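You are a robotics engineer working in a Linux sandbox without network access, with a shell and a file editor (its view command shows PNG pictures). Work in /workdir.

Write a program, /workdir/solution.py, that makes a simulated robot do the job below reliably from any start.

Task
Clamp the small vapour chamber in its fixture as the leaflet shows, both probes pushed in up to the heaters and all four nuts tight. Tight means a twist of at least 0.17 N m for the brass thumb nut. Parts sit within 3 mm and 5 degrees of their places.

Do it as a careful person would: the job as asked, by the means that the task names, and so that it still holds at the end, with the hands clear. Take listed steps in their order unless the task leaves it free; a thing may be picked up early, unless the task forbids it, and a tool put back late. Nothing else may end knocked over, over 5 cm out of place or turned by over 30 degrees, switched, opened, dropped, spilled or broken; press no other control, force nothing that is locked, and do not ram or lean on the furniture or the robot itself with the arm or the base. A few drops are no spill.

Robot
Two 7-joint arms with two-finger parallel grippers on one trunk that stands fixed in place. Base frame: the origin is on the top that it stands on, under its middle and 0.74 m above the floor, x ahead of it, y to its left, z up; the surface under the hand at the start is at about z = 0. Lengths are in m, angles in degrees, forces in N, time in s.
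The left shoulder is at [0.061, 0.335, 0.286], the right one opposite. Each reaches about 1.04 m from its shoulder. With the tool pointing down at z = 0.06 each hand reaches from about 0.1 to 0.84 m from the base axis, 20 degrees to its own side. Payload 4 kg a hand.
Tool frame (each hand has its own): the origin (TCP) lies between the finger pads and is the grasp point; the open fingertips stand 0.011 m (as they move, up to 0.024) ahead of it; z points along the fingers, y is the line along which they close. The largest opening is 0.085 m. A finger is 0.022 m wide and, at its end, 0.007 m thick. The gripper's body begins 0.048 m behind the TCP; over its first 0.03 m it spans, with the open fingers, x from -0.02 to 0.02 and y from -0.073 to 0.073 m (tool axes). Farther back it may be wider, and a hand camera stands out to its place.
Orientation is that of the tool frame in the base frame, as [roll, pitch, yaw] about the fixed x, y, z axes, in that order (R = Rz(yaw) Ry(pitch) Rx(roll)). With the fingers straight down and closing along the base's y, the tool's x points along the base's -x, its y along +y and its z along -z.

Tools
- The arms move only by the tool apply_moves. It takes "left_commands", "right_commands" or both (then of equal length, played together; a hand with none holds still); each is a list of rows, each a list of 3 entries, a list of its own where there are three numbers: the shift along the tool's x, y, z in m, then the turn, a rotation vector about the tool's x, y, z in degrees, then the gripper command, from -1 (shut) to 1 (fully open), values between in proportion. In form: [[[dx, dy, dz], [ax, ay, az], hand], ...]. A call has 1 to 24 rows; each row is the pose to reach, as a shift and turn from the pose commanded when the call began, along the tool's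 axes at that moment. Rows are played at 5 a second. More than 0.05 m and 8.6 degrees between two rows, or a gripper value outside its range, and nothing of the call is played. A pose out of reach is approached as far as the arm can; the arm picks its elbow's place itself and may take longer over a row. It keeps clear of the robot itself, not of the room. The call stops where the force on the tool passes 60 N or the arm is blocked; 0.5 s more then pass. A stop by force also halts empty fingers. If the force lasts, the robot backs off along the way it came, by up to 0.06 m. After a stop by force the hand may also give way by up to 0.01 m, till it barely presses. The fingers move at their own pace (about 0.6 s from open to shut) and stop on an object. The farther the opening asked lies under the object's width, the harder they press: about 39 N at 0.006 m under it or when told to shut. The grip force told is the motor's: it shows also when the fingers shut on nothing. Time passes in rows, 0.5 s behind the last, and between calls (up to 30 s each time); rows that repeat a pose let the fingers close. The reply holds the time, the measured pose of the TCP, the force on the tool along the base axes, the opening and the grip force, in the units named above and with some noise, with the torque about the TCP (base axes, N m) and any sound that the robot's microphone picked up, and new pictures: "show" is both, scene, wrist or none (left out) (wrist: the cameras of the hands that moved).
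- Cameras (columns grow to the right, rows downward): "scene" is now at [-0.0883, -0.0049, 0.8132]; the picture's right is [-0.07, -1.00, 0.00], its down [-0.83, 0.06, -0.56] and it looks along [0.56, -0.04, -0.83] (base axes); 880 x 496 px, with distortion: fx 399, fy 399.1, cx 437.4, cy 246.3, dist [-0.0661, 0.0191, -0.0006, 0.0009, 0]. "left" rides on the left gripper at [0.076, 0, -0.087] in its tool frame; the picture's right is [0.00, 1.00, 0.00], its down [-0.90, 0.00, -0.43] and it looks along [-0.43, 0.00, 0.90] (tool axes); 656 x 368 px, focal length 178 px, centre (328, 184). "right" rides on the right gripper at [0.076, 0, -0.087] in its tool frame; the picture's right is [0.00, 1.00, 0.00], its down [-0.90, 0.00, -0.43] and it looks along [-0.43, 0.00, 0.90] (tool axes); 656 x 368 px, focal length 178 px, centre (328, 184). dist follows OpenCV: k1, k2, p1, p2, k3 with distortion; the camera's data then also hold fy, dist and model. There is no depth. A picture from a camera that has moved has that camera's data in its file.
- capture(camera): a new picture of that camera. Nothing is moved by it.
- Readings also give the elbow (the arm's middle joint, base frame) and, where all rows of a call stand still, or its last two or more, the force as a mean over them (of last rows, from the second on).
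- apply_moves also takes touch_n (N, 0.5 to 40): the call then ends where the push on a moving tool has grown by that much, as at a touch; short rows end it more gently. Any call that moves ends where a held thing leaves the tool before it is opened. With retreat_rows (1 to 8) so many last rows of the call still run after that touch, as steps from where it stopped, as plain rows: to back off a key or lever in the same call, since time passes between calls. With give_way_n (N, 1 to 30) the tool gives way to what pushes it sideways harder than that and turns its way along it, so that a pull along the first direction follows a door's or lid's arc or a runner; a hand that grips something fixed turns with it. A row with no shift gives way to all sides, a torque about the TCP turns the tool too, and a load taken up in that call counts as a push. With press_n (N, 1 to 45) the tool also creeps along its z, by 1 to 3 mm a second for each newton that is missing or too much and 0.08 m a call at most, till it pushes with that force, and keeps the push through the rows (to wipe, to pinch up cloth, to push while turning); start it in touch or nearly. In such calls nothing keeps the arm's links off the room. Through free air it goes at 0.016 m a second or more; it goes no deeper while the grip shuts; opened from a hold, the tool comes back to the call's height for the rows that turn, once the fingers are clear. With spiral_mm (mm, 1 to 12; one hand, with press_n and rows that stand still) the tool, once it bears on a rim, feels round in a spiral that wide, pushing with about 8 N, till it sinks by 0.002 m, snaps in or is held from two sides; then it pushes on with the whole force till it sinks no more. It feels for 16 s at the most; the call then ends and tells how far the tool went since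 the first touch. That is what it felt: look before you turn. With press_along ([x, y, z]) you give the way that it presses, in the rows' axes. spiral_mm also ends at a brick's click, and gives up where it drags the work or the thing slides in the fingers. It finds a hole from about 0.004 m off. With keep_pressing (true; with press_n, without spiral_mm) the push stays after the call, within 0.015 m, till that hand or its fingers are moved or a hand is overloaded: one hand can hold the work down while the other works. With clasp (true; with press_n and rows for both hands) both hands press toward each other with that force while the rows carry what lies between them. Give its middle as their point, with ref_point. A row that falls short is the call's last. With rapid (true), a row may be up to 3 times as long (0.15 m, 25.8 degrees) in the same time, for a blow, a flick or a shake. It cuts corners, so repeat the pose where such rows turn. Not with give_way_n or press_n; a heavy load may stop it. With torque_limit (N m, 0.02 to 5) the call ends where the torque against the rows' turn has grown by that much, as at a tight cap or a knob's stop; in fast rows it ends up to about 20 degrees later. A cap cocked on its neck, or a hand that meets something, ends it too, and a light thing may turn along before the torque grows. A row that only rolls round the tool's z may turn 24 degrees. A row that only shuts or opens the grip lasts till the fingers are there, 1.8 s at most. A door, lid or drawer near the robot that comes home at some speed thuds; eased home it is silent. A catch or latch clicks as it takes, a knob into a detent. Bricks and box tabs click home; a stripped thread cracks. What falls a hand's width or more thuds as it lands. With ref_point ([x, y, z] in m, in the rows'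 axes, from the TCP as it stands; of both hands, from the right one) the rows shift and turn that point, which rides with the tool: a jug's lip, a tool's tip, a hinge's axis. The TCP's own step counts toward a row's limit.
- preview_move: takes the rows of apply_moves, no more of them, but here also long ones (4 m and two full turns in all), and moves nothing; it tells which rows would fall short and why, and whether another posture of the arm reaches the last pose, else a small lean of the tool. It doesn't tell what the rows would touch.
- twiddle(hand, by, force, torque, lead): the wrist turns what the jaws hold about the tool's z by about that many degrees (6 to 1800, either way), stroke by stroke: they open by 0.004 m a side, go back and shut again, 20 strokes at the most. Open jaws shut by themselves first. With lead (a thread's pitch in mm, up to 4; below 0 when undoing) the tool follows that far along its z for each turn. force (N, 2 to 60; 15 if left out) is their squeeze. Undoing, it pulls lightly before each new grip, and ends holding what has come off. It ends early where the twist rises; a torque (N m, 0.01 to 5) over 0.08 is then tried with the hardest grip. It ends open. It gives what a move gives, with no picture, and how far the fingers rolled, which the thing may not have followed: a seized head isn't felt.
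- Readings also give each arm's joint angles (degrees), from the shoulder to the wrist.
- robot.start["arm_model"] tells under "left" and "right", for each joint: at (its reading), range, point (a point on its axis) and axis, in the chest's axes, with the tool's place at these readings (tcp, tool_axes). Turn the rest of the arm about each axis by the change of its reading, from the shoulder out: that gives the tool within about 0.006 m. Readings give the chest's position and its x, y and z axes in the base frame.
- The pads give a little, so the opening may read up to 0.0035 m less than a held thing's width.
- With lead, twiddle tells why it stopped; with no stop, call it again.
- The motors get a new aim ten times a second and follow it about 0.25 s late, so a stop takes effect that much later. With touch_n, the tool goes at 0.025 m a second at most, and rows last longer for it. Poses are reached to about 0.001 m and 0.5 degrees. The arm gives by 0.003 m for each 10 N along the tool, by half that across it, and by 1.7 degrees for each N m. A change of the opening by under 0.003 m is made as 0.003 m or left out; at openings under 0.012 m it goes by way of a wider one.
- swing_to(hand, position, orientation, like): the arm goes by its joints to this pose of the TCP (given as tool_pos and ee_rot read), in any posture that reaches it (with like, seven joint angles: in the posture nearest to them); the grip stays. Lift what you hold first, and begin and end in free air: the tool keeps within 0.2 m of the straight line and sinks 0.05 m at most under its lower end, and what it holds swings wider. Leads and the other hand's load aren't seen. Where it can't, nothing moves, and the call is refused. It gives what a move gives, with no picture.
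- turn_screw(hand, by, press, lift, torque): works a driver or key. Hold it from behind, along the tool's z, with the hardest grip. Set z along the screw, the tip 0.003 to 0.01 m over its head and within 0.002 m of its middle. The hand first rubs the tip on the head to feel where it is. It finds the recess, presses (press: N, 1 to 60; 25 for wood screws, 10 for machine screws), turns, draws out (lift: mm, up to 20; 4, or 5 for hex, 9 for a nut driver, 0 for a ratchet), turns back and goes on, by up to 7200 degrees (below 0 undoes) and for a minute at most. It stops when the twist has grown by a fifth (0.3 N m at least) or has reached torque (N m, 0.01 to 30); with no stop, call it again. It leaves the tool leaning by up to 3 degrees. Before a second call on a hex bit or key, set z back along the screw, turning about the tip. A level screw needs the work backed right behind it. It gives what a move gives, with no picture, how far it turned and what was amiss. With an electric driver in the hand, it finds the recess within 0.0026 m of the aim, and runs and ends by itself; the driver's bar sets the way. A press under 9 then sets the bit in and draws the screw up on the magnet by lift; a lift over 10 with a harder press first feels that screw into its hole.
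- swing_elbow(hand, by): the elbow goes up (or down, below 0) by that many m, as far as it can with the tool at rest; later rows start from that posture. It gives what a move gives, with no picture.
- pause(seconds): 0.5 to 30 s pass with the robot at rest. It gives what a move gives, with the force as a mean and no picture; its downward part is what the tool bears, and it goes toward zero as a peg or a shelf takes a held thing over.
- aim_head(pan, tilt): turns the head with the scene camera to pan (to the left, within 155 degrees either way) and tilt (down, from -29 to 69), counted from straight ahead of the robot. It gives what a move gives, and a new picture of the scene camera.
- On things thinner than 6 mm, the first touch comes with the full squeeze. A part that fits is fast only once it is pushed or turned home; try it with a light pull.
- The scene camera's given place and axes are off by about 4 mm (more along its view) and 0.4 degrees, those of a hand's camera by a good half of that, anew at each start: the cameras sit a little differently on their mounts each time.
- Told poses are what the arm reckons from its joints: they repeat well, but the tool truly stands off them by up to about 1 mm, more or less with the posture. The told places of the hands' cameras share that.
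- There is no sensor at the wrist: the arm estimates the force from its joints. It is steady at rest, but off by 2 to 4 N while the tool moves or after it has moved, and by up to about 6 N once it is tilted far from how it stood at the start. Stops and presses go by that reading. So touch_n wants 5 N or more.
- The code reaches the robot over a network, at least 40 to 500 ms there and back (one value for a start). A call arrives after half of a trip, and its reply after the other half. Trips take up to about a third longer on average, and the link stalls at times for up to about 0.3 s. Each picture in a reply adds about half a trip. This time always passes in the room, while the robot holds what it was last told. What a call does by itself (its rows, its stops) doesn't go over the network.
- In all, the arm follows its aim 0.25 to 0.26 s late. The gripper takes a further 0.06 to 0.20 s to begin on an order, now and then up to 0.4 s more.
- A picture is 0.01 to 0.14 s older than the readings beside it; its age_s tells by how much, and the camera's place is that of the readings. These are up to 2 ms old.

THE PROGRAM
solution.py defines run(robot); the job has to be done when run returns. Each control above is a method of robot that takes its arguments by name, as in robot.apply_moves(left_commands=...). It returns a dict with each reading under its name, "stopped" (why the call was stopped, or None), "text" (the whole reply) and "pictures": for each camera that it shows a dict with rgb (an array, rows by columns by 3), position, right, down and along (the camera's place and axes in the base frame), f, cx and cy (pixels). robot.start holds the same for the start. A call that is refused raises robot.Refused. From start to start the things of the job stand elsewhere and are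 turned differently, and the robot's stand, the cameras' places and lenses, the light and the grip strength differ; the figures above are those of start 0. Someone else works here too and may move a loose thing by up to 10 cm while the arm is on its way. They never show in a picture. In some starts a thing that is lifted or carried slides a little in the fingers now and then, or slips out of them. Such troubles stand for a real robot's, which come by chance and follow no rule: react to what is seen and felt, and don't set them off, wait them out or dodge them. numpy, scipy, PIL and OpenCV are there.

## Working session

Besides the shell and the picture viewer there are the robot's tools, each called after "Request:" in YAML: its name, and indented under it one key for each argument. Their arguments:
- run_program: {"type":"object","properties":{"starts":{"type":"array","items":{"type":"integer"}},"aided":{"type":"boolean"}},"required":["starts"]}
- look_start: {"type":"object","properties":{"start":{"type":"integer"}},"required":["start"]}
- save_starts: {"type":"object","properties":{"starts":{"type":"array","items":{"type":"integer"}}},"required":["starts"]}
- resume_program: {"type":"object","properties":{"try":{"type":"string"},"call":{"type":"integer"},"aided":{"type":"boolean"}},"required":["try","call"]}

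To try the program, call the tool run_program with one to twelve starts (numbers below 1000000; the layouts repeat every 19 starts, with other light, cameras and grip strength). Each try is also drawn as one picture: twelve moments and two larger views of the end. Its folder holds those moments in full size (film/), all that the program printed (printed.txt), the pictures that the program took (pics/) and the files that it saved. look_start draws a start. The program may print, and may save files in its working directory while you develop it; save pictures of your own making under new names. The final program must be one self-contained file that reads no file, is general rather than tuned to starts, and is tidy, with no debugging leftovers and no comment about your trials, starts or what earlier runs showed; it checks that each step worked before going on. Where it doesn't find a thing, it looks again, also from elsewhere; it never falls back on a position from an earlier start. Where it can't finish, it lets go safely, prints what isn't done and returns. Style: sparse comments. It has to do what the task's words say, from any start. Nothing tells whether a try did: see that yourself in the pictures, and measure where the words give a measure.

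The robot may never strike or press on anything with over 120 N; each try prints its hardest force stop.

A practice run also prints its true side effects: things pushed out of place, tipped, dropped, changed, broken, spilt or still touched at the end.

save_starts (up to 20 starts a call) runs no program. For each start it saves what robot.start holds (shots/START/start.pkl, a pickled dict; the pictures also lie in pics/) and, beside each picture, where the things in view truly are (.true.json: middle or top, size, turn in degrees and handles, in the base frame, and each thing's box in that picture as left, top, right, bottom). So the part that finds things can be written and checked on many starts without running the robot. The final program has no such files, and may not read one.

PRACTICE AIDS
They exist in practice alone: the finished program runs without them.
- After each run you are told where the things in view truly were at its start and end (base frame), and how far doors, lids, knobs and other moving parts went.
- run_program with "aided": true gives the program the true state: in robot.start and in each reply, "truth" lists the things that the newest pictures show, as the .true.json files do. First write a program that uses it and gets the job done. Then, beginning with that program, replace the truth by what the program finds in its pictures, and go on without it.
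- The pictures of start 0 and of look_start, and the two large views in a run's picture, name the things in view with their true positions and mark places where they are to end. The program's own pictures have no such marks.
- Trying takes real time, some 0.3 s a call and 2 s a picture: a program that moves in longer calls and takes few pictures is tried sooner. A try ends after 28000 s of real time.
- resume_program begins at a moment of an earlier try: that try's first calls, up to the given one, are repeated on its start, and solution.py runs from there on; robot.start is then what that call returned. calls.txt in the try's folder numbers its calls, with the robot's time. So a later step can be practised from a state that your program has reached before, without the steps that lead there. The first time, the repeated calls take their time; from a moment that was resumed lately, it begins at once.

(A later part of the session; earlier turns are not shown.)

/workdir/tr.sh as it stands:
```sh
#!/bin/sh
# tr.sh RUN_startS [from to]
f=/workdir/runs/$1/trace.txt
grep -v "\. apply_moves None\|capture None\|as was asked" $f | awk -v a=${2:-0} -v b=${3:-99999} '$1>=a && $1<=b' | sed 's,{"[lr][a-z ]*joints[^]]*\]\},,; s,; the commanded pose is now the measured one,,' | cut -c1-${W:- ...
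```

Request:
run_program:
  starts: [725,710,724,726,712,714,721,705,707,494,303,206]
  aided: true

```text
start 725: the program ran to its end; ended at 4445 s after 1135 calls; force stops 0; side effects: none; picture: runs/059_start725/film.png
truly, at the start (base frame, m): heater cradle middle [0.186, 0.18, 0.009], turned -50.0 degrees; copper heater middle [0.122, -0.022, 0.012], turned 2.0 degrees; thermocouple probe middle [0.453, -0.544, 0.008], turned 60.0 degrees; copper heater middle [0.379, -0.027, 0.012], turned -151.0 degrees; thermocouple probe middle [0.152, -0.185, 0.008], turned 145.0 degrees; small vapour chamber middle [0.245, 0.062, 0.002], turned -106.0 degrees; flanged heat sink middle [0.489, 0.205, 0.016], turned -109.0 degrees; spacer sleeve middle [0.413, 0.025, 0.013], turned -52.0 degrees; spacer sleeve middle [0.419, -0.092, 0.013], turned -89.0 degrees; spacer sleeve middle [0.411, -0.344, 0.013], turned 152.0 degrees; spacer sleeve middle [0.305, -0.382, 0.013], turned 22.0 degrees; brass thumb nut middle [0.186, -0.266, 0.009], turned 117.0 degrees; brass thumb nut middle [0.276, -0.291, 0.009], turned 169.0 degrees; brass thumb nut middle [0.227, -0.426, 0.009], turned -40.0 degrees; brass thumb nut middle [0.262, -0.352, 0.009], turned -74.0 degrees; test stack leaflet middle [0.564, -0.131, 0.133], turned -89.0 degrees
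truly, at the end (base frame, m): heater cradle middle [0.321, -0.14, 0.021], turned -90.0 degrees; thermocouple probe middle [0.271, -0.161, 0.02], turned -90.0 degrees; thermocouple probe middle [0.271, -0.12, 0.02], turned -91.0 degrees; flanged heat sink middle [0.32, -0.141, 0.061], turned 90.0 degrees; spacer sleeve middle [0.348, -0.078, 0.066], turned -54.0 degrees; spacer sleeve middle [0.292, -0.078, 0.066], turned -113.0 degrees; spacer sleeve middle [0.348, -0.202, 0.066], turned -179.0 degrees; spacer sleeve middle [0.292, -0.202, 0.066], turned 110.0 degrees; brass thumb nut middle [0.348, -0.078, 0.088], turned 110.0 degrees; brass thumb nut middle [0.292, -0.078, 0.088], turned 176.0 degrees; brass thumb nut middle [0.292, -0.202, 0.088], turned -11.0 degrees; brass thumb nut middle [0.348, -0.202, 0.088], turned -88.0 degrees
grip force 22.6
gauge nut 1 N32 t0 4: 6/0 8/0 10/0 10/0 12/0 12/0 12/0 13/1
gauge nut 2 N31 t0 5: 7/0 8/0 10/0 12/0 14/0 13/0 14/0 14/0
gauge nut 3 N32 t0 3: 5/0 6/0 8/0 9/0 10/0 11/0 11/0 12/0
gauge nut 4 N30 t0 5: 7/0 9/0 12/0 13/0 14/0 15/0 15/0 14/1
The stack is built and clamped.

start 710: the program ran to its end; ended at 3414 s after 1006 calls; force stops 0; side effects: none; picture: runs/059_start710/film.png
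truly, at the start (base frame, m): heater cradle middle [0.108, -0.031, 0.009], turned -18.0 degrees; copper heater middle [0.321, 0.311, 0.012], turned -11.0 degrees; thermocouple probe middle [0.399, -0.212, 0.008], turned -178.0 degrees; copper heater middle [0.199, 0.156, 0.012], turned -77.0 degrees; thermocouple probe middle [0.365, -0.402, 0.008], turned -109.0 degrees; small vapour chamber middle [0.411, 0.098, 0.002], turned -70.0 degrees; flanged heat sink middle [0.406, 0.279, 0.016], turned -92.0 degrees; spacer sleeve middle [0.223, -0.45, 0.013], turned 81.0 degrees; spacer sleeve middle [0.379, -0.459, 0.013], turned -78.0 degrees; spacer sleeve middle [0.148, -0.224, 0.013], turned 107.0 degrees; spacer sleeve middle [0.334, -0.502, 0.013], turned -20.0 degrees; brass thumb nut middle [0.544, -0.417, 0.009], turned 123.0 degrees; brass thumb nut middle [0.419, -0.084, 0.009], turned -11.0 degrees; brass thumb nut middle [0.186, -0.169, 0.009], turned 158.0 degrees; brass thumb nut middle [0.362, -0.302, 0.009], turned -92.0 degrees; test stack leaflet middle [0.569, -0.114, 0.133], turned -90.0 degrees
truly, at the end (base frame, m): heater cradle middle [0.32, -0.09, 0.021], turned -90.0 degrees; thermocouple probe middle [0.271, -0.07, 0.02], turned -90.0 degrees; thermocouple probe middle [0.271, -0.11, 0.02], turned -90.0 degrees; flanged heat sink middle [0.32, -0.09, 0.061], turned -90.0 degrees; spacer sleeve middle [0.347, -0.028, 0.066], turned -158.0 degrees; spacer sleeve middle [0.348, -0.152, 0.066], turned -22.0 degrees; spacer sleeve middle [0.292, -0.028, 0.066], turned 142.0 degrees; spacer sleeve middle [0.292, -0.152, 0.066], turned 56.0 degrees; brass thumb nut middle [0.292, -0.152, 0.088], turned 157.0 degrees; brass thumb nut middle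 [0.292, -0.028, 0.088], turned -7.0 degrees; brass thumb nut middle [0.348, -0.028, 0.088], turned 144.0 degrees; brass thumb nut middle [0.348, -0.152, 0.088], turned -76.0 degrees
grip force 26.3
Trying again: the fingers closed to 0 mm on the probe.
gauge nut 1 N28 t0 4: 5/0 8/0 9/0 10/0 10/0 11/0 11/0 11/0
gauge nut 2 N31 t0 7: 8/0 11/0 13/0 14/0 14/0 14/0 14/0 13/0
gauge nut 3 N41 t0 -7: -5/0 -2/0 -1/0 2/0 4/0 2/0 3/0 3/0
gauge nut 4 N31 t0 9: 11/0 13/0 16/0 15/0 17/0 16/0 16/0 15/0
The stack is built and clamped.

start 724: the program ran to its end; ended at 1891 s after 801 calls; force stops 0; side effects: none; picture: runs/059_start724/film.png
truly, at the start (base frame, m): heater cradle middle [0.241, 0.247, 0.009], turned 53.0 degrees; copper heater middle [0.26, 0.403, 0.012], turned 146.0 degrees; thermocouple probe middle [0.33, -0.477, 0.008], turned -168.0 degrees; copper heater middle [0.391, 0.32, 0.012], turned 98.0 degrees; thermocouple probe middle [0.422, -0.263, 0.008], turned -156.0 degrees; small vapour chamber middle [0.431, 0.208, 0.002], turned -83.0 degrees; flanged heat sink middle [0.567, 0.413, 0.016], turned -71.0 degrees; spacer sleeve middle [0.258, -0.276, 0.013], turned 167.0 degrees; spacer sleeve middle [0.179, -0.325, 0.013], turned 114.0 degrees; spacer sleeve middle [0.226, -0.186, 0.013], turned -122.0 degrees; spacer sleeve middle [0.254, -0.328, 0.013], turned -73.0 degrees; brass thumb nut middle [0.45, -0.041, 0.009], turned -136.0 degrees; brass thumb nut middle [0.467, -0.172, 0.009], turned -126.0 degrees; brass thumb nut middle [0.229, -0.06, 0.009], turned -28.0 degrees; brass thumb nut middle [0.312, -0.26, 0.009], turned 155.0 degrees; test stack leaflet middle [0.601, 0.04, 0.133], turned -89.0 degrees
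truly, at the end (base frame, m): heater cradle middle [0.37, 0.011, 0.021], turned 90.0 degrees; thermocouple probe middle [0.321, -0.009, 0.02], turned -90.0 degrees; thermocouple probe middle [0.321, 0.031, 0.02], turned -90.0 degrees; flanged heat sink middle [0.37, 0.009, 0.061], turned -90.0 degrees; spacer sleeve middle [0.398, -0.051, 0.066], turned -149.0 degrees; spacer sleeve middle [0.342, -0.052, 0.066], turned 144.0 degrees; spacer sleeve middle [0.341, 0.072, 0.066], turned -92.0 degrees; spacer sleeve middle [0.398, 0.072, 0.066], turned 3.0 degrees; brass thumb nut middle [0.342, 0.072, 0.088], turned -158.0 degrees; brass thumb nut middle [0.398, -0.052, 0.088], turned -113.0 degrees; brass thumb nut middle [0.398, 0.072, 0.088], turned -36.0 degrees; brass thumb nut middle [0.342, -0.052, 0.088], turned 165.0 degrees
grip force 41.6
gauge nut 1 N31 t0 -2: -1/0 2/0 4/0 5/0 8/0 10/0 12/0 14/1
gauge nut 2 N42 t0 -2: -1/0 2/0 5/0 7/0 10/0 11/0 15/0 18/0
gauge nut 3 N31 t0 -4: -2/0 0/0 2/0 3/0 5/0 8/0 10/0 11/0
gauge nut 4 N43 t0 1: 4/-1 7/-1 9/-1 12/-1 13/-1 16/-1 19/-1 21/-1
The stack is built and clamped.

start 726: the program ran to its end; ended at 2957 s after 995 calls; force stops 0; side effects: none; picture: runs/059_start726/film.png
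truly, at the start (base frame, m): heater cradle middle [0.238, 0.166, 0.009], turned 37.0 degrees; copper heater middle [0.477, 0.159, 0.012], turned 47.0 degrees; thermocouple probe middle [0.219, -0.154, 0.008], turned 140.0 degrees; copper heater middle [0.341, 0.469, 0.012], turned 96.0 degrees; thermocouple probe middle [0.203, -0.297, 0.008], turned 22.0 degrees; small vapour chamber middle [0.382, 0.215, 0.014], turned -97.0 degrees; flanged heat sink middle [0.556, 0.328, 0.016], turned 11.0 degrees; spacer sleeve middle [0.45, -0.194, 0.013], turned 88.0 degrees; spacer sleeve middle [0.45, -0.234, 0.013], turned 2.0 degrees; spacer sleeve middle [0.223, -0.027, 0.013], turned -63.0 degrees; spacer sleeve middle [0.416, -0.45, 0.013], turned -101.0 degrees; brass thumb nut middle [0.478, -0.075, 0.009], turned 35.0 degrees; brass thumb nut middle [0.368, -0.338, 0.009], turned 159.0 degrees; brass thumb nut middle [0.391, -0.187, 0.009], turned -57.0 degrees; brass thumb nut middle [0.33, -0.243, 0.009], turned 58.0 degrees; test stack leaflet middle [0.612, -0.005, 0.133], turned -91.0 degrees
truly, at the end (base frame, m): heater cradle middle [0.37, 0.01, 0.021], turned 90.0 degrees; thermocouple probe middle [0.321, 0.031, 0.02], turned 90.0 degrees; thermocouple probe middle [0.321, -0.01, 0.02], turned -90.0 degrees; flanged heat sink middle [0.37, 0.009, 0.061], turned -90.0 degrees; spacer sleeve middle [0.398, -0.052, 0.066], turned 121.0 degrees; spacer sleeve middle [0.398, 0.072, 0.066], turned 30.0 degrees; spacer sleeve middle [0.342, 0.072, 0.066], turned -4.0 degrees; spacer sleeve middle [0.342, -0.052, 0.066], turned -42.0 degrees; brass thumb nut middle [0.342, 0.072, 0.088], turned 60.0 degrees; brass thumb nut middle [0.342, -0.052, 0.088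], turned 179.0 degrees; brass thumb nut middle [0.398, -0.052, 0.088], turned -58.0 degrees; brass thumb nut middle [0.398, 0.072, 0.088], turned 70.0 degrees
grip force 27.4
Trying again: the left arm was stopped on its way.
Trying again: the part has slipped out of the fingers.
gauge nut 1 N30 t0 -2: -1/0 2/0 5/0 7/0 8/0 11/0 14/0 15/0
gauge nut 2 N41 t0 -1: 0/0 3/0 7/0 9/0 12/0 14/0 17/0 19/0
gauge nut 3 N31 t0 -5: -3/-2 -1/-2 1/-2 3/-2 5/-2 8/-2 9/-2 12/-2
gauge nut 4 N41 t0 2: 4/0 7/0 10/0 12/0 14/0 17/1 19/1 20/1
The stack is built and clamped.

start 712: the program ran to its end; ended at 3326 s after 1260 calls; force stops 0; side effects: none; picture: runs/059_start712/film.png
truly, at the start (base frame, m): heater cradle middle [0.9, 0.09, 0.009], turned 70.0 degrees; copper heater middle [0.724, -0.187, 0.012], turned -160.0 degrees; thermocouple probe middle [0.338, 0.128, 0.008], turned 18.0 degrees; copper heater middle [0.676, 0.107, 0.012], turned 100.0 degrees; thermocouple probe middle [0.058, -0.125, 0.008], turned 85.0 degrees; small vapour chamber middle [0.683, -0.005, 0.002], turned 150.0 degrees; flanged heat sink middle [0.833, -0.114, 0.016], turned 65.0 degrees; spacer sleeve middle [0.562, -0.16, 0.013], turned -123.0 degrees; spacer sleeve middle [0.171, -0.053, 0.013], turned -153.0 degrees; spacer sleeve middle [0.256, -0.067, 0.013], turned -178.0 degrees; spacer sleeve middle [0.128, -0.062, 0.013], turned 114.0 degrees; brass thumb nut middle [0.228, -0.116, 0.009], turned -96.0 degrees; brass thumb nut middle [0.43, 0.166, 0.009], turned -68.0 degrees; brass thumb nut middle [0.372, -0.068, 0.009], turned 101.0 degrees; brass thumb nut middle [0.391, 0.034, 0.009], turned -78.0 degrees; test stack leaflet middle [0.474, -0.304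, 0.133], turned 177.0 degrees
truly, at the end (base frame, m): thermocouple probe middle [0.53, -0.021, 0.02], turned -180.0 degrees; thermocouple probe middle [0.491, -0.021, 0.02], turned -90.0 degrees; flanged heat sink middle [0.511, -0.071, 0.061], turned 0.0 degrees; spacer sleeve middle [0.572, -0.042, 0.066], turned -33.0 degrees; spacer sleeve middle [0.571, -0.098, 0.066], turned 176.0 degrees; spacer sleeve middle [0.448, -0.097, 0.066], turned 145.0 degrees; spacer sleeve middle [0.448, -0.042, 0.066], turned 68.0 degrees; brass thumb nut middle [0.448, -0.042, 0.088], turned -125.0 degrees; brass thumb nut middle [0.572, -0.098, 0.088], turned -117.0 degrees; brass thumb nut middle [0.572, -0.042, 0.088], turned 67.0 degrees; brass thumb nut middle [0.448, -0.098, 0.088], turned -89.0 degrees; wiring chart middle [0.51, -0.561, 0.133], turned 0.0 degrees; test stack leaflet middle [0.474, -0.304, 0.133], turned 177.0 degrees
grip force 22.9
Trying again: the part has slipped out of the fingers.
Trying again: the fingers closed to 36 mm on the chamber.
gauge nut 1 N30 t0 7: 8/0 10/0 10/0 12/0 14/0 14/0 15/0 16/0
gauge nut 2 N42 t0 2: 3/0 5/0 6/0 8/0 9/0 10/0 11/0 12/0
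gauge nut 3 N30 t0 7: 7/0 9/0 11/0 12/0 14/0 15/0 16/0 16/0
gauge nut 4 N42 t0 5: 7/0 9/0 9/0 10/0 11/0 12/0 12/0 14/0
The stack is built and clamped.

start 714: the program ran to its end; ended at 1858 s after 807 calls; force stops 0; side effects: none; picture: runs/059_start714/film.png
truly, at the start (base frame, m): heater cradle middle [0.247, 0.201, 0.009], turned -150.0 degrees; copper heater middle [0.088, 0.077, 0.012], turned 49.0 degrees; thermocouple probe middle [0.162, 0.079, 0.008], turned 112.0 degrees; copper heater middle [0.347, 0.402, 0.012], turned 48.0 degrees; thermocouple probe middle [0.212, -0.106, 0.008], turned 115.0 degrees; small vapour chamber middle [0.359, 0.218, 0.012], turned -91.0 degrees; flanged heat sink middle [0.565, 0.358, 0.016], turned -36.0 degrees; spacer sleeve middle [0.331, -0.256, 0.013], turned 64.0 degrees; spacer sleeve middle [0.369, -0.338, 0.013], turned 150.0 degrees; spacer sleeve middle [0.46, -0.457, 0.013], turned 66.0 degrees; spacer sleeve middle [0.294, -0.286, 0.013], turned -128.0 degrees; brass thumb nut middle [0.339, -0.177, 0.009], turned -92.0 degrees; brass thumb nut middle [0.244, -0.202, 0.009], turned 180.0 degrees; brass thumb nut middle [0.168, -0.004, 0.009], turned -63.0 degrees; brass thumb nut middle [0.241, -0.263, 0.009], turned 117.0 degrees; test stack leaflet middle [0.544, -0.019, 0.133], turned -94.0 degrees
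truly, at the end (base frame, m): heater cradle middle [0.37, 0.01, 0.021], turned -90.0 degrees; thermocouple probe middle [0.321, 0.03, 0.02], turned -90.0 degrees; thermocouple probe middle [0.321, -0.01, 0.02], turned -91.0 degrees; flanged heat sink middle [0.37, 0.009, 0.061], turned -90.0 degrees; spacer sleeve middle [0.342, 0.072, 0.066], turned 110.0 degrees; spacer sleeve middle [0.398, 0.072, 0.066], turned -151.0 degrees; spacer sleeve middle [0.342, -0.052, 0.066], turned 126.0 degrees; spacer sleeve middle [0.397, -0.052, 0.066], turned -38.0 degrees; brass thumb nut middle [0.398, -0.052, 0.088], turned -107.0 degrees; brass thumb nut middle [0.398, 0.072, 0.088], turned -173.0 degrees; brass thumb nut middle [0.342, 0.072, 0.088], turned -98.0 degrees; brass thumb nut middle [0.342, -0.052, 0.088], turned 115.0 degrees
grip force 38.6
gauge nut 1 N43 t0 -3: -1/0 2/0 4/0 6/0 7/0 9/0 10/0 11/0
gauge nut 2 N31 t0 3: 5/0 7/0 9/0 11/0 13/0 12/0 14/0 14/0
gauge nut 3 N42 t0 1: 4/0 6/0 9/0 12/0 12/0 13/0 14/0 14/0
gauge nut 4 N31 t0 2: 5/1 8/1 11/1 12/1 13/1 13/1 14/1 14/1
The stack is built and clamped.

start 721: the program ran to its end; ended at 1981 s after 813 calls; force stops 0; side effects: none; picture: runs/059_start721/film.png
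truly, at the start (base frame, m): heater cradle middle [0.214, 0.047, 0.009], turned -6.0 degrees; copper heater middle [0.469, 0.188, 0.012], turned 62.0 degrees; thermocouple probe middle [0.536, -0.33, 0.008], turned -109.0 degrees; copper heater middle [0.464, 0.046, 0.012], turned 79.0 degrees; thermocouple probe middle [0.456, -0.155, 0.008], turned 131.0 degrees; small vapour chamber middle [0.394, 0.14, 0.015], turned -103.0 degrees; flanged heat sink middle [0.392, 0.297, 0.016], turned 177.0 degrees; spacer sleeve middle [0.477, -0.07, 0.013], turned -140.0 degrees; spacer sleeve middle [0.365, -0.357, 0.013], turned 92.0 degrees; spacer sleeve middle [0.274, -0.234, 0.013], turned 38.0 degrees; spacer sleeve middle [0.247, -0.32, 0.013], turned -50.0 degrees; brass thumb nut middle [0.359, -0.503, 0.009], turned -156.0 degrees; brass thumb nut middle [0.211, -0.254, 0.009], turned -42.0 degrees; brass thumb nut middle [0.32, -0.556, 0.009], turned 119.0 degrees; brass thumb nut middle [0.171, -0.398, 0.009], turned 6.0 degrees; test stack leaflet middle [0.609, -0.052, 0.133], turned -89.0 degrees
truly, at the end (base frame, m): heater cradle middle [0.371, -0.09, 0.021], turned -90.0 degrees; thermocouple probe middle [0.321, -0.11, 0.02], turned -90.0 degrees; thermocouple probe middle [0.321, -0.07, 0.02], turned -90.0 degrees; flanged heat sink middle [0.37, -0.09, 0.061], turned 90.0 degrees; spacer sleeve middle [0.342, -0.028, 0.066], turned -140.0 degrees; spacer sleeve middle [0.342, -0.151, 0.066], turned 122.0 degrees; spacer sleeve middle [0.399, -0.152, 0.066], turned 53.0 degrees; spacer sleeve middle [0.398, -0.028, 0.066], turned -50.0 degrees; brass thumb nut middle [0.398, -0.028, 0.088], turned -108.0 degrees; brass thumb nut middle [0.342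, -0.028, 0.088], turned -26.0 degrees; brass thumb nut middle [0.342, -0.152, 0.088], turned 174.0 degrees; brass thumb nut middle [0.398, -0.152, 0.088], turned -18.0 degrees
grip force 41.4
gauge nut 1 N42 t0 -2: 1/0 3/0 6/0 10/0 12/0 14/0 15/0 17/0
gauge nut 2 N42 t0 1: 4/-1 5/-1 8/-1 10/-1 13/-1 15/-1 18/-1 20/-1
gauge nut 3 N41 t0 -4: -2/0 0/0 4/0 6/0 8/0 10/0 11/0 15/0
gauge nut 4 N41 t0 1: 4/0 6/0 10/0 13/0 15/1 18/1 20/1 23/1
The stack is built and clamped.

start 705: the program ran to its end; ended at 2253 s after 927 calls; force stops 0; side effects: none; picture: runs/059_start705/film.png
truly, at the start (base frame, m): heater cradle middle [0.241, 0.247, 0.009], turned 53.0 degrees; copper heater middle [0.26, 0.403, 0.012], turned 146.0 degrees; thermocouple probe middle [0.33, -0.477, 0.008], turned -168.0 degrees; copper heater middle [0.391, 0.32, 0.012], turned 98.0 degrees; thermocouple probe middle [0.422, -0.263, 0.008], turned -156.0 degrees; small vapour chamber middle [0.431, 0.208, 0.002], turned -83.0 degrees; flanged heat sink middle [0.567, 0.413, 0.016], turned -71.0 degrees; spacer sleeve middle [0.258, -0.276, 0.013], turned 167.0 degrees; spacer sleeve middle [0.179, -0.325, 0.013], turned 114.0 degrees; spacer sleeve middle [0.226, -0.186, 0.013], turned -122.0 degrees; spacer sleeve middle [0.254, -0.328, 0.013], turned -73.0 degrees; brass thumb nut middle [0.45, -0.041, 0.009], turned -136.0 degrees; brass thumb nut middle [0.467, -0.172, 0.009], turned -126.0 degrees; brass thumb nut middle [0.229, -0.06, 0.009], turned -28.0 degrees; brass thumb nut middle [0.312, -0.26, 0.009], turned 155.0 degrees; test stack leaflet middle [0.601, 0.04, 0.133], turned -89.0 degrees
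truly, at the end (base frame, m): heater cradle middle [0.37, 0.011, 0.021], turned 90.0 degrees; thermocouple probe middle [0.321, -0.009, 0.02], turned -90.0 degrees; thermocouple probe middle [0.321, 0.031, 0.02], turned -90.0 degrees; flanged heat sink middle [0.37, 0.009, 0.061], turned -90.0 degrees; spacer sleeve middle [0.398, -0.052, 0.066], turned -149.0 degrees; spacer sleeve middle [0.342, -0.052, 0.066], turned 129.0 degrees; spacer sleeve middle [0.342, 0.072, 0.066], turned -108.0 degrees; spacer sleeve middle [0.397, 0.072, 0.066], turned 2.0 degrees; brass thumb nut middle [0.342, 0.072, 0.088], turned -156.0 degrees; brass thumb nut middle [0.398, -0.052, 0.088], turned -114.0 degrees; brass thumb nut middle [0.398, 0.072, 0.088], turned -44.0 degrees; brass thumb nut middle [0.342, -0.052, 0.088], turned 167.0 degrees
Trying again: the cradle does not go in.
grip force 28.3
Trying again: the fingers closed to 0 mm on the heater.
Trying again: the part has slipped out of the fingers.
gauge nut 1 N31 t0 -3: -2/0 1/0 4/0 6/0 7/0 10/0 13/0 15/0
gauge nut 2 N41 t0 -5: -2/0 1/0 3/0 6/0 9/0 12/0 15/0 16/0
gauge nut 3 N32 t0 -5: -3/0 -1/0 2/0 3/0 5/0 7/0 9/0 10/0
gauge nut 4 N41 t0 1: 3/0 6/0 8/0 10/0 14/0 15/0 18/0 20/0
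The stack is built and clamped.

start 707: the program ran to its end; ended at 1628 s after 986 calls; force stops 0; side effects: none; picture: runs/059_start707/film.png
truly, at the start (base frame, m): heater cradle middle [0.238, 0.166, 0.009], turned 37.0 degrees; copper heater middle [0.477, 0.159, 0.012], turned 47.0 degrees; thermocouple probe middle [0.219, -0.154, 0.008], turned 140.0 degrees; copper heater middle [0.341, 0.469, 0.012], turned 96.0 degrees; thermocouple probe middle [0.203, -0.297, 0.008], turned 22.0 degrees; small vapour chamber middle [0.382, 0.215, 0.014], turned -97.0 degrees; flanged heat sink middle [0.556, 0.328, 0.016], turned 11.0 degrees; spacer sleeve middle [0.45, -0.194, 0.013], turned 88.0 degrees; spacer sleeve middle [0.45, -0.234, 0.013], turned 2.0 degrees; spacer sleeve middle [0.223, -0.027, 0.013], turned -63.0 degrees; spacer sleeve middle [0.416, -0.45, 0.013], turned -101.0 degrees; brass thumb nut middle [0.478, -0.075, 0.009], turned 35.0 degrees; brass thumb nut middle [0.368, -0.338, 0.009], turned 159.0 degrees; brass thumb nut middle [0.391, -0.187, 0.009], turned -57.0 degrees; brass thumb nut middle [0.33, -0.243, 0.009], turned 58.0 degrees; test stack leaflet middle [0.612, -0.005, 0.133], turned -91.0 degrees
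truly, at the end (base frame, m): heater cradle middle [0.37, 0.01, 0.021], turned 89.0 degrees; copper heater middle [0.371, 0.03, 0.03], turned -1.0 degrees; thermocouple probe middle [0.219, -0.154, 0.008], turned 140.0 degrees; copper heater middle [0.466, 0.04, 0.01], turned -135.0 degrees; thermocouple probe middle [0.203, -0.297, 0.008], turned 22.0 degrees; small vapour chamber middle [0.373, 0.209, 0.014], turned -114.0 degrees; flanged heat sink middle [0.556, 0.328, 0.016], turned 11.0 degrees; spacer sleeve middle [0.45, -0.194, 0.013], turned 88.0 degrees; spacer sleeve middle [0.45, -0.234, 0.013], turned 2.0 degrees; spacer sleeve middle [0.223, -0.027, 0.013], turned -63.0 degrees; spacer sleeve middle [0.416, -0.45, 0.013], turned -101.0 degrees; brass thumb nut middle [0.478, -0.075, 0.009], turned 35.0 degrees; brass thumb nut middle [0.368, -0.338, 0.009], turned 159.0 degrees; brass thumb nut middle [0.391, -0.187, 0.009], turned -57.0 degrees; brass thumb nut middle [0.33, -0.243, 0.009], turned 58.0 degrees
grip force 37.6
Trying again: the part has slipped out of the fingers.
Not finished, since the heater 2 does not get into its seat. Not done: heater 2, probe 1, probe 2, chamber, heat sink, sleeve 1, sleeve 2, sleeve 3, sleeve 4, nut 1, nut 2, nut 3, nut 4.

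start 494: the program ran to its end; ended at 2243 s after 1074 calls; force stops 0; side effects: none; picture: runs/059_start494/film.png
truly, at the start (base frame, m): heater cradle middle [0.624, 0.157, 0.009], turned -161.0 degrees; copper heater middle [0.693, -0.185, 0.012], turned 174.0 degrees; thermocouple probe middle [0.349, 0.038, 0.008], turned 49.0 degrees; copper heater middle [0.925, -0.048, 0.012], turned 72.0 degrees; thermocouple probe middle [0.192, -0.032, 0.008], turned -65.0 degrees; small vapour chamber middle [0.683, 0.009, 0.002], turned -152.0 degrees; flanged heat sink middle [0.788, -0.274, 0.016], turned -72.0 degrees; spacer sleeve middle [0.214, 0.123, 0.013], turned -36.0 degrees; spacer sleeve middle [0.211, 0.048, 0.013], turned -14.0 degrees; spacer sleeve middle [0.521, 0.115, 0.013], turned -80.0 degrees; spacer sleeve middle [0.395, 0.148, 0.013], turned -21.0 degrees; brass thumb nut middle [0.162, -0.209, 0.009], turned 17.0 degrees; brass thumb nut middle [0.146, -0.107, 0.009], turned 130.0 degrees; brass thumb nut middle [0.231, -0.131, 0.009], turned -53.0 degrees; brass thumb nut middle [0.291, -0.108, 0.009], turned -14.0 degrees; test stack leaflet middle [0.42, -0.272, 0.133], turned 180.0 degrees
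truly, at the end (base frame, m): thermocouple probe middle [0.531, -0.021, 0.02], turned -180.0 degrees; thermocouple probe middle [0.491, -0.021, 0.02], turned 180.0 degrees; flanged heat sink middle [0.511, -0.07, 0.061], turned 0.0 degrees; spacer sleeve middle [0.448, -0.042, 0.066], turned -67.0 degrees; spacer sleeve middle [0.572, -0.098, 0.066], turned -60.0 degrees; spacer sleeve middle [0.572, -0.042, 0.066], turned -95.0 degrees; spacer sleeve middle [0.448, -0.098, 0.066], turned -35.0 degrees; brass thumb nut middle [0.448, -0.042, 0.088], turned 6.0 degrees; brass thumb nut middle [0.572, -0.098, 0.088], turned 156.0 degrees; brass thumb nut middle [0.448, -0.098, 0.088], turned -79.0 degrees; brass thumb nut middle [0.572, -0.042, 0.088], turned -44.0 degrees; wiring chart middle [0.51, -0.561, 0.133], turned 0.0 degrees; test stack leaflet middle [0.42, -0.272, 0.133], turned 180.0 degrees
grip force 31.2
Trying again: the right arm was stopped on its way.
Trying again: the part has slipped out of the fingers.
gauge nut 1 N30 t0 10: 11/0 13/0 13/0 14/0 14/0 15/0 15/0 15/0
gauge nut 2 N42 t0 3: 4/-1 5/-1 6/-1 8/-1 9/-1 10/-1 10/-1 10/-1
gauge nut 3 N31 t0 6: 7/0 10/0 12/0 12/0 13/0 12/0 13/0 13/0
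gauge nut 4 N43 t0 5: 6/0 7/0 8/0 9/0 10/0 11/0 12/0 12/0
The stack is built and clamped.

start 303: the program ran to its end; ended at 2221 s after 979 calls; force stops 0; side effects: none; picture: runs/059_start303/film.png
truly, at the start (base frame, m): heater cradle middle [0.214, 0.047, 0.009], turned -6.0 degrees; copper heater middle [0.469, 0.188, 0.012], turned 62.0 degrees; thermocouple probe middle [0.536, -0.33, 0.008], turned -109.0 degrees; copper heater middle [0.464, 0.046, 0.012], turned 79.0 degrees; thermocouple probe middle [0.456, -0.155, 0.008], turned 131.0 degrees; small vapour chamber middle [0.394, 0.139, 0.015], turned -103.0 degrees; flanged heat sink middle [0.392, 0.296, 0.016], turned 177.0 degrees; spacer sleeve middle [0.477, -0.07, 0.013], turned -140.0 degrees; spacer sleeve middle [0.365, -0.357, 0.013], turned 92.0 degrees; spacer sleeve middle [0.274, -0.234, 0.013], turned 37.0 degrees; spacer sleeve middle [0.246, -0.32, 0.013], turned -50.0 degrees; brass thumb nut middle [0.359, -0.503, 0.009], turned -156.0 degrees; brass thumb nut middle [0.211, -0.254, 0.009], turned -42.0 degrees; brass thumb nut middle [0.319, -0.556, 0.009], turned 119.0 degrees; brass thumb nut middle [0.171, -0.398, 0.009], turned 6.0 degrees; test stack leaflet middle [0.609, -0.052, 0.133], turned -89.0 degrees
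truly, at the end (base frame, m): heater cradle middle [0.37, -0.09, 0.021], turned -90.0 degrees; thermocouple probe middle [0.321, -0.11, 0.02], turned -90.0 degrees; thermocouple probe middle [0.321, -0.07, 0.02], turned -90.0 degrees; flanged heat sink middle [0.37, -0.089, 0.061], turned 90.0 degrees; spacer sleeve middle [0.342, -0.029, 0.066], turned -115.0 degrees; spacer sleeve middle [0.398, -0.028, 0.066], turned 160.0 degrees; spacer sleeve middle [0.398, -0.152, 0.066], turned 112.0 degrees; spacer sleeve middle [0.342, -0.153, 0.066], turned 24.0 degrees; brass thumb nut middle [0.398, -0.028, 0.088], turned -38.0 degrees; brass thumb nut middle [0.342, -0.028, 0.088], turned -29.0 degrees; brass thumb nut middle [0.342, -0.152, 0.088], turned 179.0 degrees; brass thumb nut middle [0.398, -0.152, 0.088], turned -25.0 degrees
grip force 37.5
Trying again: the heat sink does not go in.
Trying again: the part has slipped out of the fingers.
The probe 1 is not found in its seat.
gauge nut 1 N42 t0 -1: 0/0 2/0 5/0 8/0 11/0 12/0 15/0 16/0
gauge nut 2 N42 t0 -1: 1/0 4/0 6/0 9/0 12/0 14/0 17/0 17/0
gauge nut 3 N42 t0 -4: -2/0 1/0 4/0 7/0 9/0 11/0 12/1 14/1
gauge nut 4 N43 t0 2: 4/0 7/0 9/0 12/1 14/1 17/1 19/1 19/1
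The stack is built and clamped.

start 206: the program ran to its end; ended at 2154 s after 808 calls; force stops 0; side effects: none; picture: runs/059_start206/film.png
truly, at the start (base frame, m): heater cradle middle [0.187, 0.034, 0.009], turned 102.0 degrees; copper heater middle [0.259, 0.315, 0.012], turned -100.0 degrees; thermocouple probe middle [0.351, -0.198, 0.008], turned 175.0 degrees; copper heater middle [0.325, 0.235, 0.012], turned 79.0 degrees; thermocouple probe middle [0.193, -0.207, 0.008], turned 160.0 degrees; small vapour chamber middle [0.447, 0.193, 0.002], turned -112.0 degrees; flanged heat sink middle [0.526, 0.387, 0.016], turned 84.0 degrees; spacer sleeve middle [0.468, -0.171, 0.013], turned -18.0 degrees; spacer sleeve middle [0.483, 0.111, 0.013], turned -55.0 degrees; spacer sleeve middle [0.381, -0.343, 0.013], turned -87.0 degrees; spacer sleeve middle [0.313, -0.427, 0.013], turned -168.0 degrees; brass thumb nut middle [0.404, -0.128, 0.009], turned 151.0 degrees; brass thumb nut middle [0.472, -0.025, 0.009], turned -94.0 degrees; brass thumb nut middle [0.286, -0.34, 0.009], turned 151.0 degrees; brass thumb nut middle [0.378, -0.292, 0.009], turned 148.0 degrees; test stack leaflet middle [0.614, 0.01, 0.133], turned -90.0 degrees
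truly, at the end (base frame, m): heater cradle middle [0.37, 0.01, 0.021], turned 90.0 degrees; thermocouple probe middle [0.32, 0.03, 0.02], turned -90.0 degrees; thermocouple probe middle [0.321, -0.01, 0.02], turned -90.0 degrees; flanged heat sink middle [0.37, 0.01, 0.061], turned 89.0 degrees; spacer sleeve middle [0.399, -0.052, 0.066], turned -5.0 degrees; spacer sleeve middle [0.341, 0.072, 0.066], turned -69.0 degrees; spacer sleeve middle [0.398, 0.072, 0.066], turned -87.0 degrees; spacer sleeve middle [0.342, -0.052, 0.066], turned -113.0 degrees; brass thumb nut middle [0.398, -0.052, 0.088], turned 151.0 degrees; brass thumb nut middle [0.342, 0.072, 0.088], turned -112.0 degrees; brass thumb nut middle [0.342, -0.052, 0.088], turned 151.0 degrees; brass thumb nut middle [0.398, 0.072, 0.088], turned 174.0 degrees
grip force 37.8
gauge nut 1 N42 t0 -3: -1/-1 3/-1 5/-1 7/-1 7/-1 9/-1 9/-1 11/-1
gauge nut 2 N31 t0 3: 5/0 8/0 10/0 12/0 14/0 14/0 15/1 15/1
gauge nut 3 N41 t0 0: 3/0 6/0 8/0 11/0 11/0 13/0 13/0 13/1
gauge nut 4 N7 t0 2: 5/0 5/0 6/0 6/0 6/0 6/0 6/0 6/0
The stack is built and clamped.
```

```bash
cd /workdir; cp -r src tmp/src_v14; W=170 ./tr.sh 059_start707 | awk '$1>=60' | head -70
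```

```text
  67  119.1 PRINT grip force 37.6
  68  119.1 take w19.9 held [-0.6  0.   0.5  0.   0.   0. ] j[ 16.  41. -10. 104.  12.  36.  10.] 
  74  129.3 insert heater 1 [ 0.3 -0.7  0.1  0.  -0.  -0.3] 
  82  141.2   . aim_head {'pan': 0, 'tilt': 60}
  83  143.9   . aim_head {'pan': -35, 'tilt': 62}
  84  146.9   . aim_head {'pan': 35, 'tilt': 62}
  85  149.8   . aim_head {'pan': 0, 'tilt': 45}
  89  159.8 glance [171.7 341.4   0.5] -> None 
  89  159.8 plan <L c5.6 heater[340.4 470.2  11.5] y6 t0 s0.54 p1.5 w20 t0,0 heater 2> 
 101  179.8 take w19.9 held [-0.3  0.  -0.4  0.   0.   0. ] j[-24.  30.   3. 132.  -6.  18.  26.] 
 104  188.1   . apply_moves stopped in row 7 (left hand): the held thing left the tool {} [0.4083, 0.0311, 0.1008] [1.7, -0.9, -1.6] [0.2, 0.2, -0.08] 0.0
 104  188.1 TROUBLE in go the part has slipped out of the fingers
 104  188.1 PRINT Trying again: the part has slipped out of the fingers.
 116  200.3 study heater [408.4  28.4  71.6] F[103.  42.  10.]t90 s0.84 TRUTH [ 1. 21. 29.]t0 [103.  44.   9.]t90 
 116  200.3 sits heater 2 False 
 131  223.4 press heater 1 True ('l', np.float64(-1.1), [-0.5, -0.6, 0.0]) audit
 131  223.4 audit  -> None 
 131  223.4 plan <L c4.4 heater[472.1  51.6  10.5] y36 t90 s0.84 p1.0S w20 t0,0 via[466.5  39.2  10.5]y-225t90> cpu4
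 140  240.4 take w19.9 held [0.1 0.  0.1 0.  0.  0. ] j[ 35.  45.   1.  96.  -2.  39. -32.] 
 144  247.4 feel [ 0.4  0.1 -6.1  0.2  0.   0. ] F[-0.3, 0.9, 0.6] 
 156  258.9 study heater [466.5  39.2  10.5] F[95. 30. 10.]t90 s0.89 TRUTH [ 2. 20. 29.]t0 [98. 31.  9.]t90 cpu3
 156  258.9 sits heater 2 False 
 156  258.9 set_down . cpu8
 156  258.9 plan <L c3.5 heater[465.7  37.5  10.5] y-174 t90 s0.73 p1.1S w20 t0,0 via[466.5  39.2  10.5]y-225t90> cpu5
 165  283.6 take w19.9 held [0.  0.  0.2 0.  0.  0. ] j[ 29.  46. -10.  95.  11.  40.   0.] 
 169  289.5 feel [ 0.8 -0.  -6.1 -0.2  0.3  0.1] F[1.9, -0.3, -2.2] 
 181  301.7 study heater [466.5  39.2  10.5] F[95. 30. 10.]t92 s0.88 TRUTH [ 2. 20. 29.]t0 [98. 30.  9.]t90 cpu4
 181  301.7 sits heater 2 False 
 181  301.7 set_down . cpu8
 181  301.7 plan <L c3.7 heater[466.2  37.2  11. ] y-45 t88 s0.76 p1.1S w20 t2,0 via[466.5  39.2  10.5]y-225t90> cpu5
 190  326.4 take w19.9 held [0.2 0.  0.6 0.  0.  0. ] j[ 29.  46. -10.  94.  12.  40.   0.] 
 194  332.3 feel [ 0.2  0.4 -6.3 -0.  -0.1 -0.1] F[0.7, -0.8, -1.0] 
 206  344.0 study heater [466.5  39.2  10.5] F[95. 30. 10.]t90 s0.89 TRUTH [ 2. 20. 29.]t0 [97. 31.  9.]t90 
 206  344.0 sits heater 2 False 
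 206  344.0 set_down . cpu8
 206  344.0 plan <L c3.5 heater[465.4  37.4  10.5] y-213 t90 s0.74 p1.1S w20 t0,0 via[466.5  39.2  10.5]y-225t90> cpu5
 215  367.9 take w19.9 held [-0.2  0.   0.3  0.   0.   0. ] j[ 29.  46. -10.  95.  12.  40.  -0.] 
 219  373.9 feel [ 0.6  0.6 -6.1  0.1  0.1  0.1] F[0.8, -1.2, 0.3] 
 231  385.3 study heater [466.5  39.2  10.5] F[95. 30. 10.]t90 s0.89 TRUTH [ 2. 20. 29.]t0 [97. 30.  9.]t90 cpu3
 231  385.3 sits heater 2 False 
 231  385.3 set_down . cpu7
 231  385.3 plan <L c3.5 heater[465.9  37.2  10.5] y12 t90 s0.74 p1.1S w20 t0,0 via[466.5  39.2  10.5]y-225t90> cpu5
 240  409.3 take w19.9 held [ 0.3  0.  -0.1  0.   0.   0. ] j[ 29.  46. -11.  95.  12.  40.   1.] 
 244  415.1 feel [ 0.2 -0.4 -6.1 -0.2 -0.   0. ] F[-0.5, -0.8, -1.9] 
 256  426.7 study heater [466.5  39.2  10.5] F[95. 31. 10.]t91 s0.88 TRUTH [ 2. 20. 29.]t0 [98. 31.  9.]t90 
 256  426.7 sits heater 2 False 
 256  426.7 set_down . cpu8
 256  426.7 plan <L c3.6 heater[465.7  37.7  10.7] y-224 t89 s0.74 p1.1S w20 t1,0 via[466.5  39.2  10.5]y-225t90> cpu5
 265  450.0 take w19.9 held [0.1 0.  0.4 0.  0.  0. ] j[ 29.  46. -10.  95.  12.  40.   0.] 
 269  455.9 feel [ 0.5  0.8 -5.9  0.   0.4 -0.1] F[0.4, 0.3, -1.0] 
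 281  467.3 study heater [466.5  39.2  10.5] F[95. 30. 10.]t90 s0.89 TRUTH [ 2. 20. 29.]t0 [97. 30.  9.]t90 cpu3
 281  467.3 sits heater 2 False 
 281  467.3 set_down . cpu8
 281  467.3 plan <L c3.5 heater[465.9  37.2  10.5] y-234 t90 s0.74 p1.1S w20 t0,0 via[466.5  39.2  10.5]y-225t90> cpu5
 290  491.6 take w19.9 held [ 0.1  0.  -0.1  0.   0.   0. ] j[ 29.  46. -11.  95.  12.  40.   0.] 
 294  497.5 feel [ 0.2 -0.1 -6.3 -0.   0.1  0.1] F[0.4, 0.3, 0.1] 
 306  509.2 study heater [466.5  39.2  10.5] F[95. 31. 10.]t90 s0.90 TRUTH [ 2. 20. 29.]t0 [97. 31.  9.]t90 cpu3
 306  509.2 sits heater 2 False 
 306  509.2 set_down . cpu8
 306  509.2 plan <L c3.5 heater[465.7  37.8  10.5] y-156 t90 s0.75 p1.1S w20 t0,0 via[466.5  39.2  10.5]y-225t90> cpu5
 315  533.7 take w19.9 held [0.1 0.  0.3 0.  0.  0. ] j[ 28.  46. -11.  95.  12.  40.   2.] 
 319  539.6 feel [-0.6 -0.  -5.8 -0.1 -0.1 -0. ] F[1.9, 0.9, -2.3] 
 331  551.0 study heater [466.5  39.2  10.5] F[95. 30. 10.]t90 s0.88 TRUTH [ 2. 20. 29.]t0 [97. 31.  9.]t90 
 331  551.0 sits heater 2 False 
 331  551.0 set_down . cpu8
 331  551.0 plan <L c3.5 heater[465.6  38.2  10.5] y35 t90 s0.76 p1.1S w20 t0,0 via[466.5  39.2  10.5]y-225t90> cpu5
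 340  574.9 take w19.9 held [-0.1  0.   0.1  0.   0.   0. ] j[ 29.  46. -11.  95.  12.  40.   0.] 
 344  580.8 feel [ 0.4 -0.2 -5.9 -0.1  0.1  0.2] F[1.4, 0.5, -1.1] 
 356  592.3 study heater [466.5  39.2  10.5] F[96. 30. 10.]t90 s0.90 TRUTH [ 2. 20. 29.]t0 [98. 31.  9.]t90 
 356  592.3 sits heater 2 False 
```

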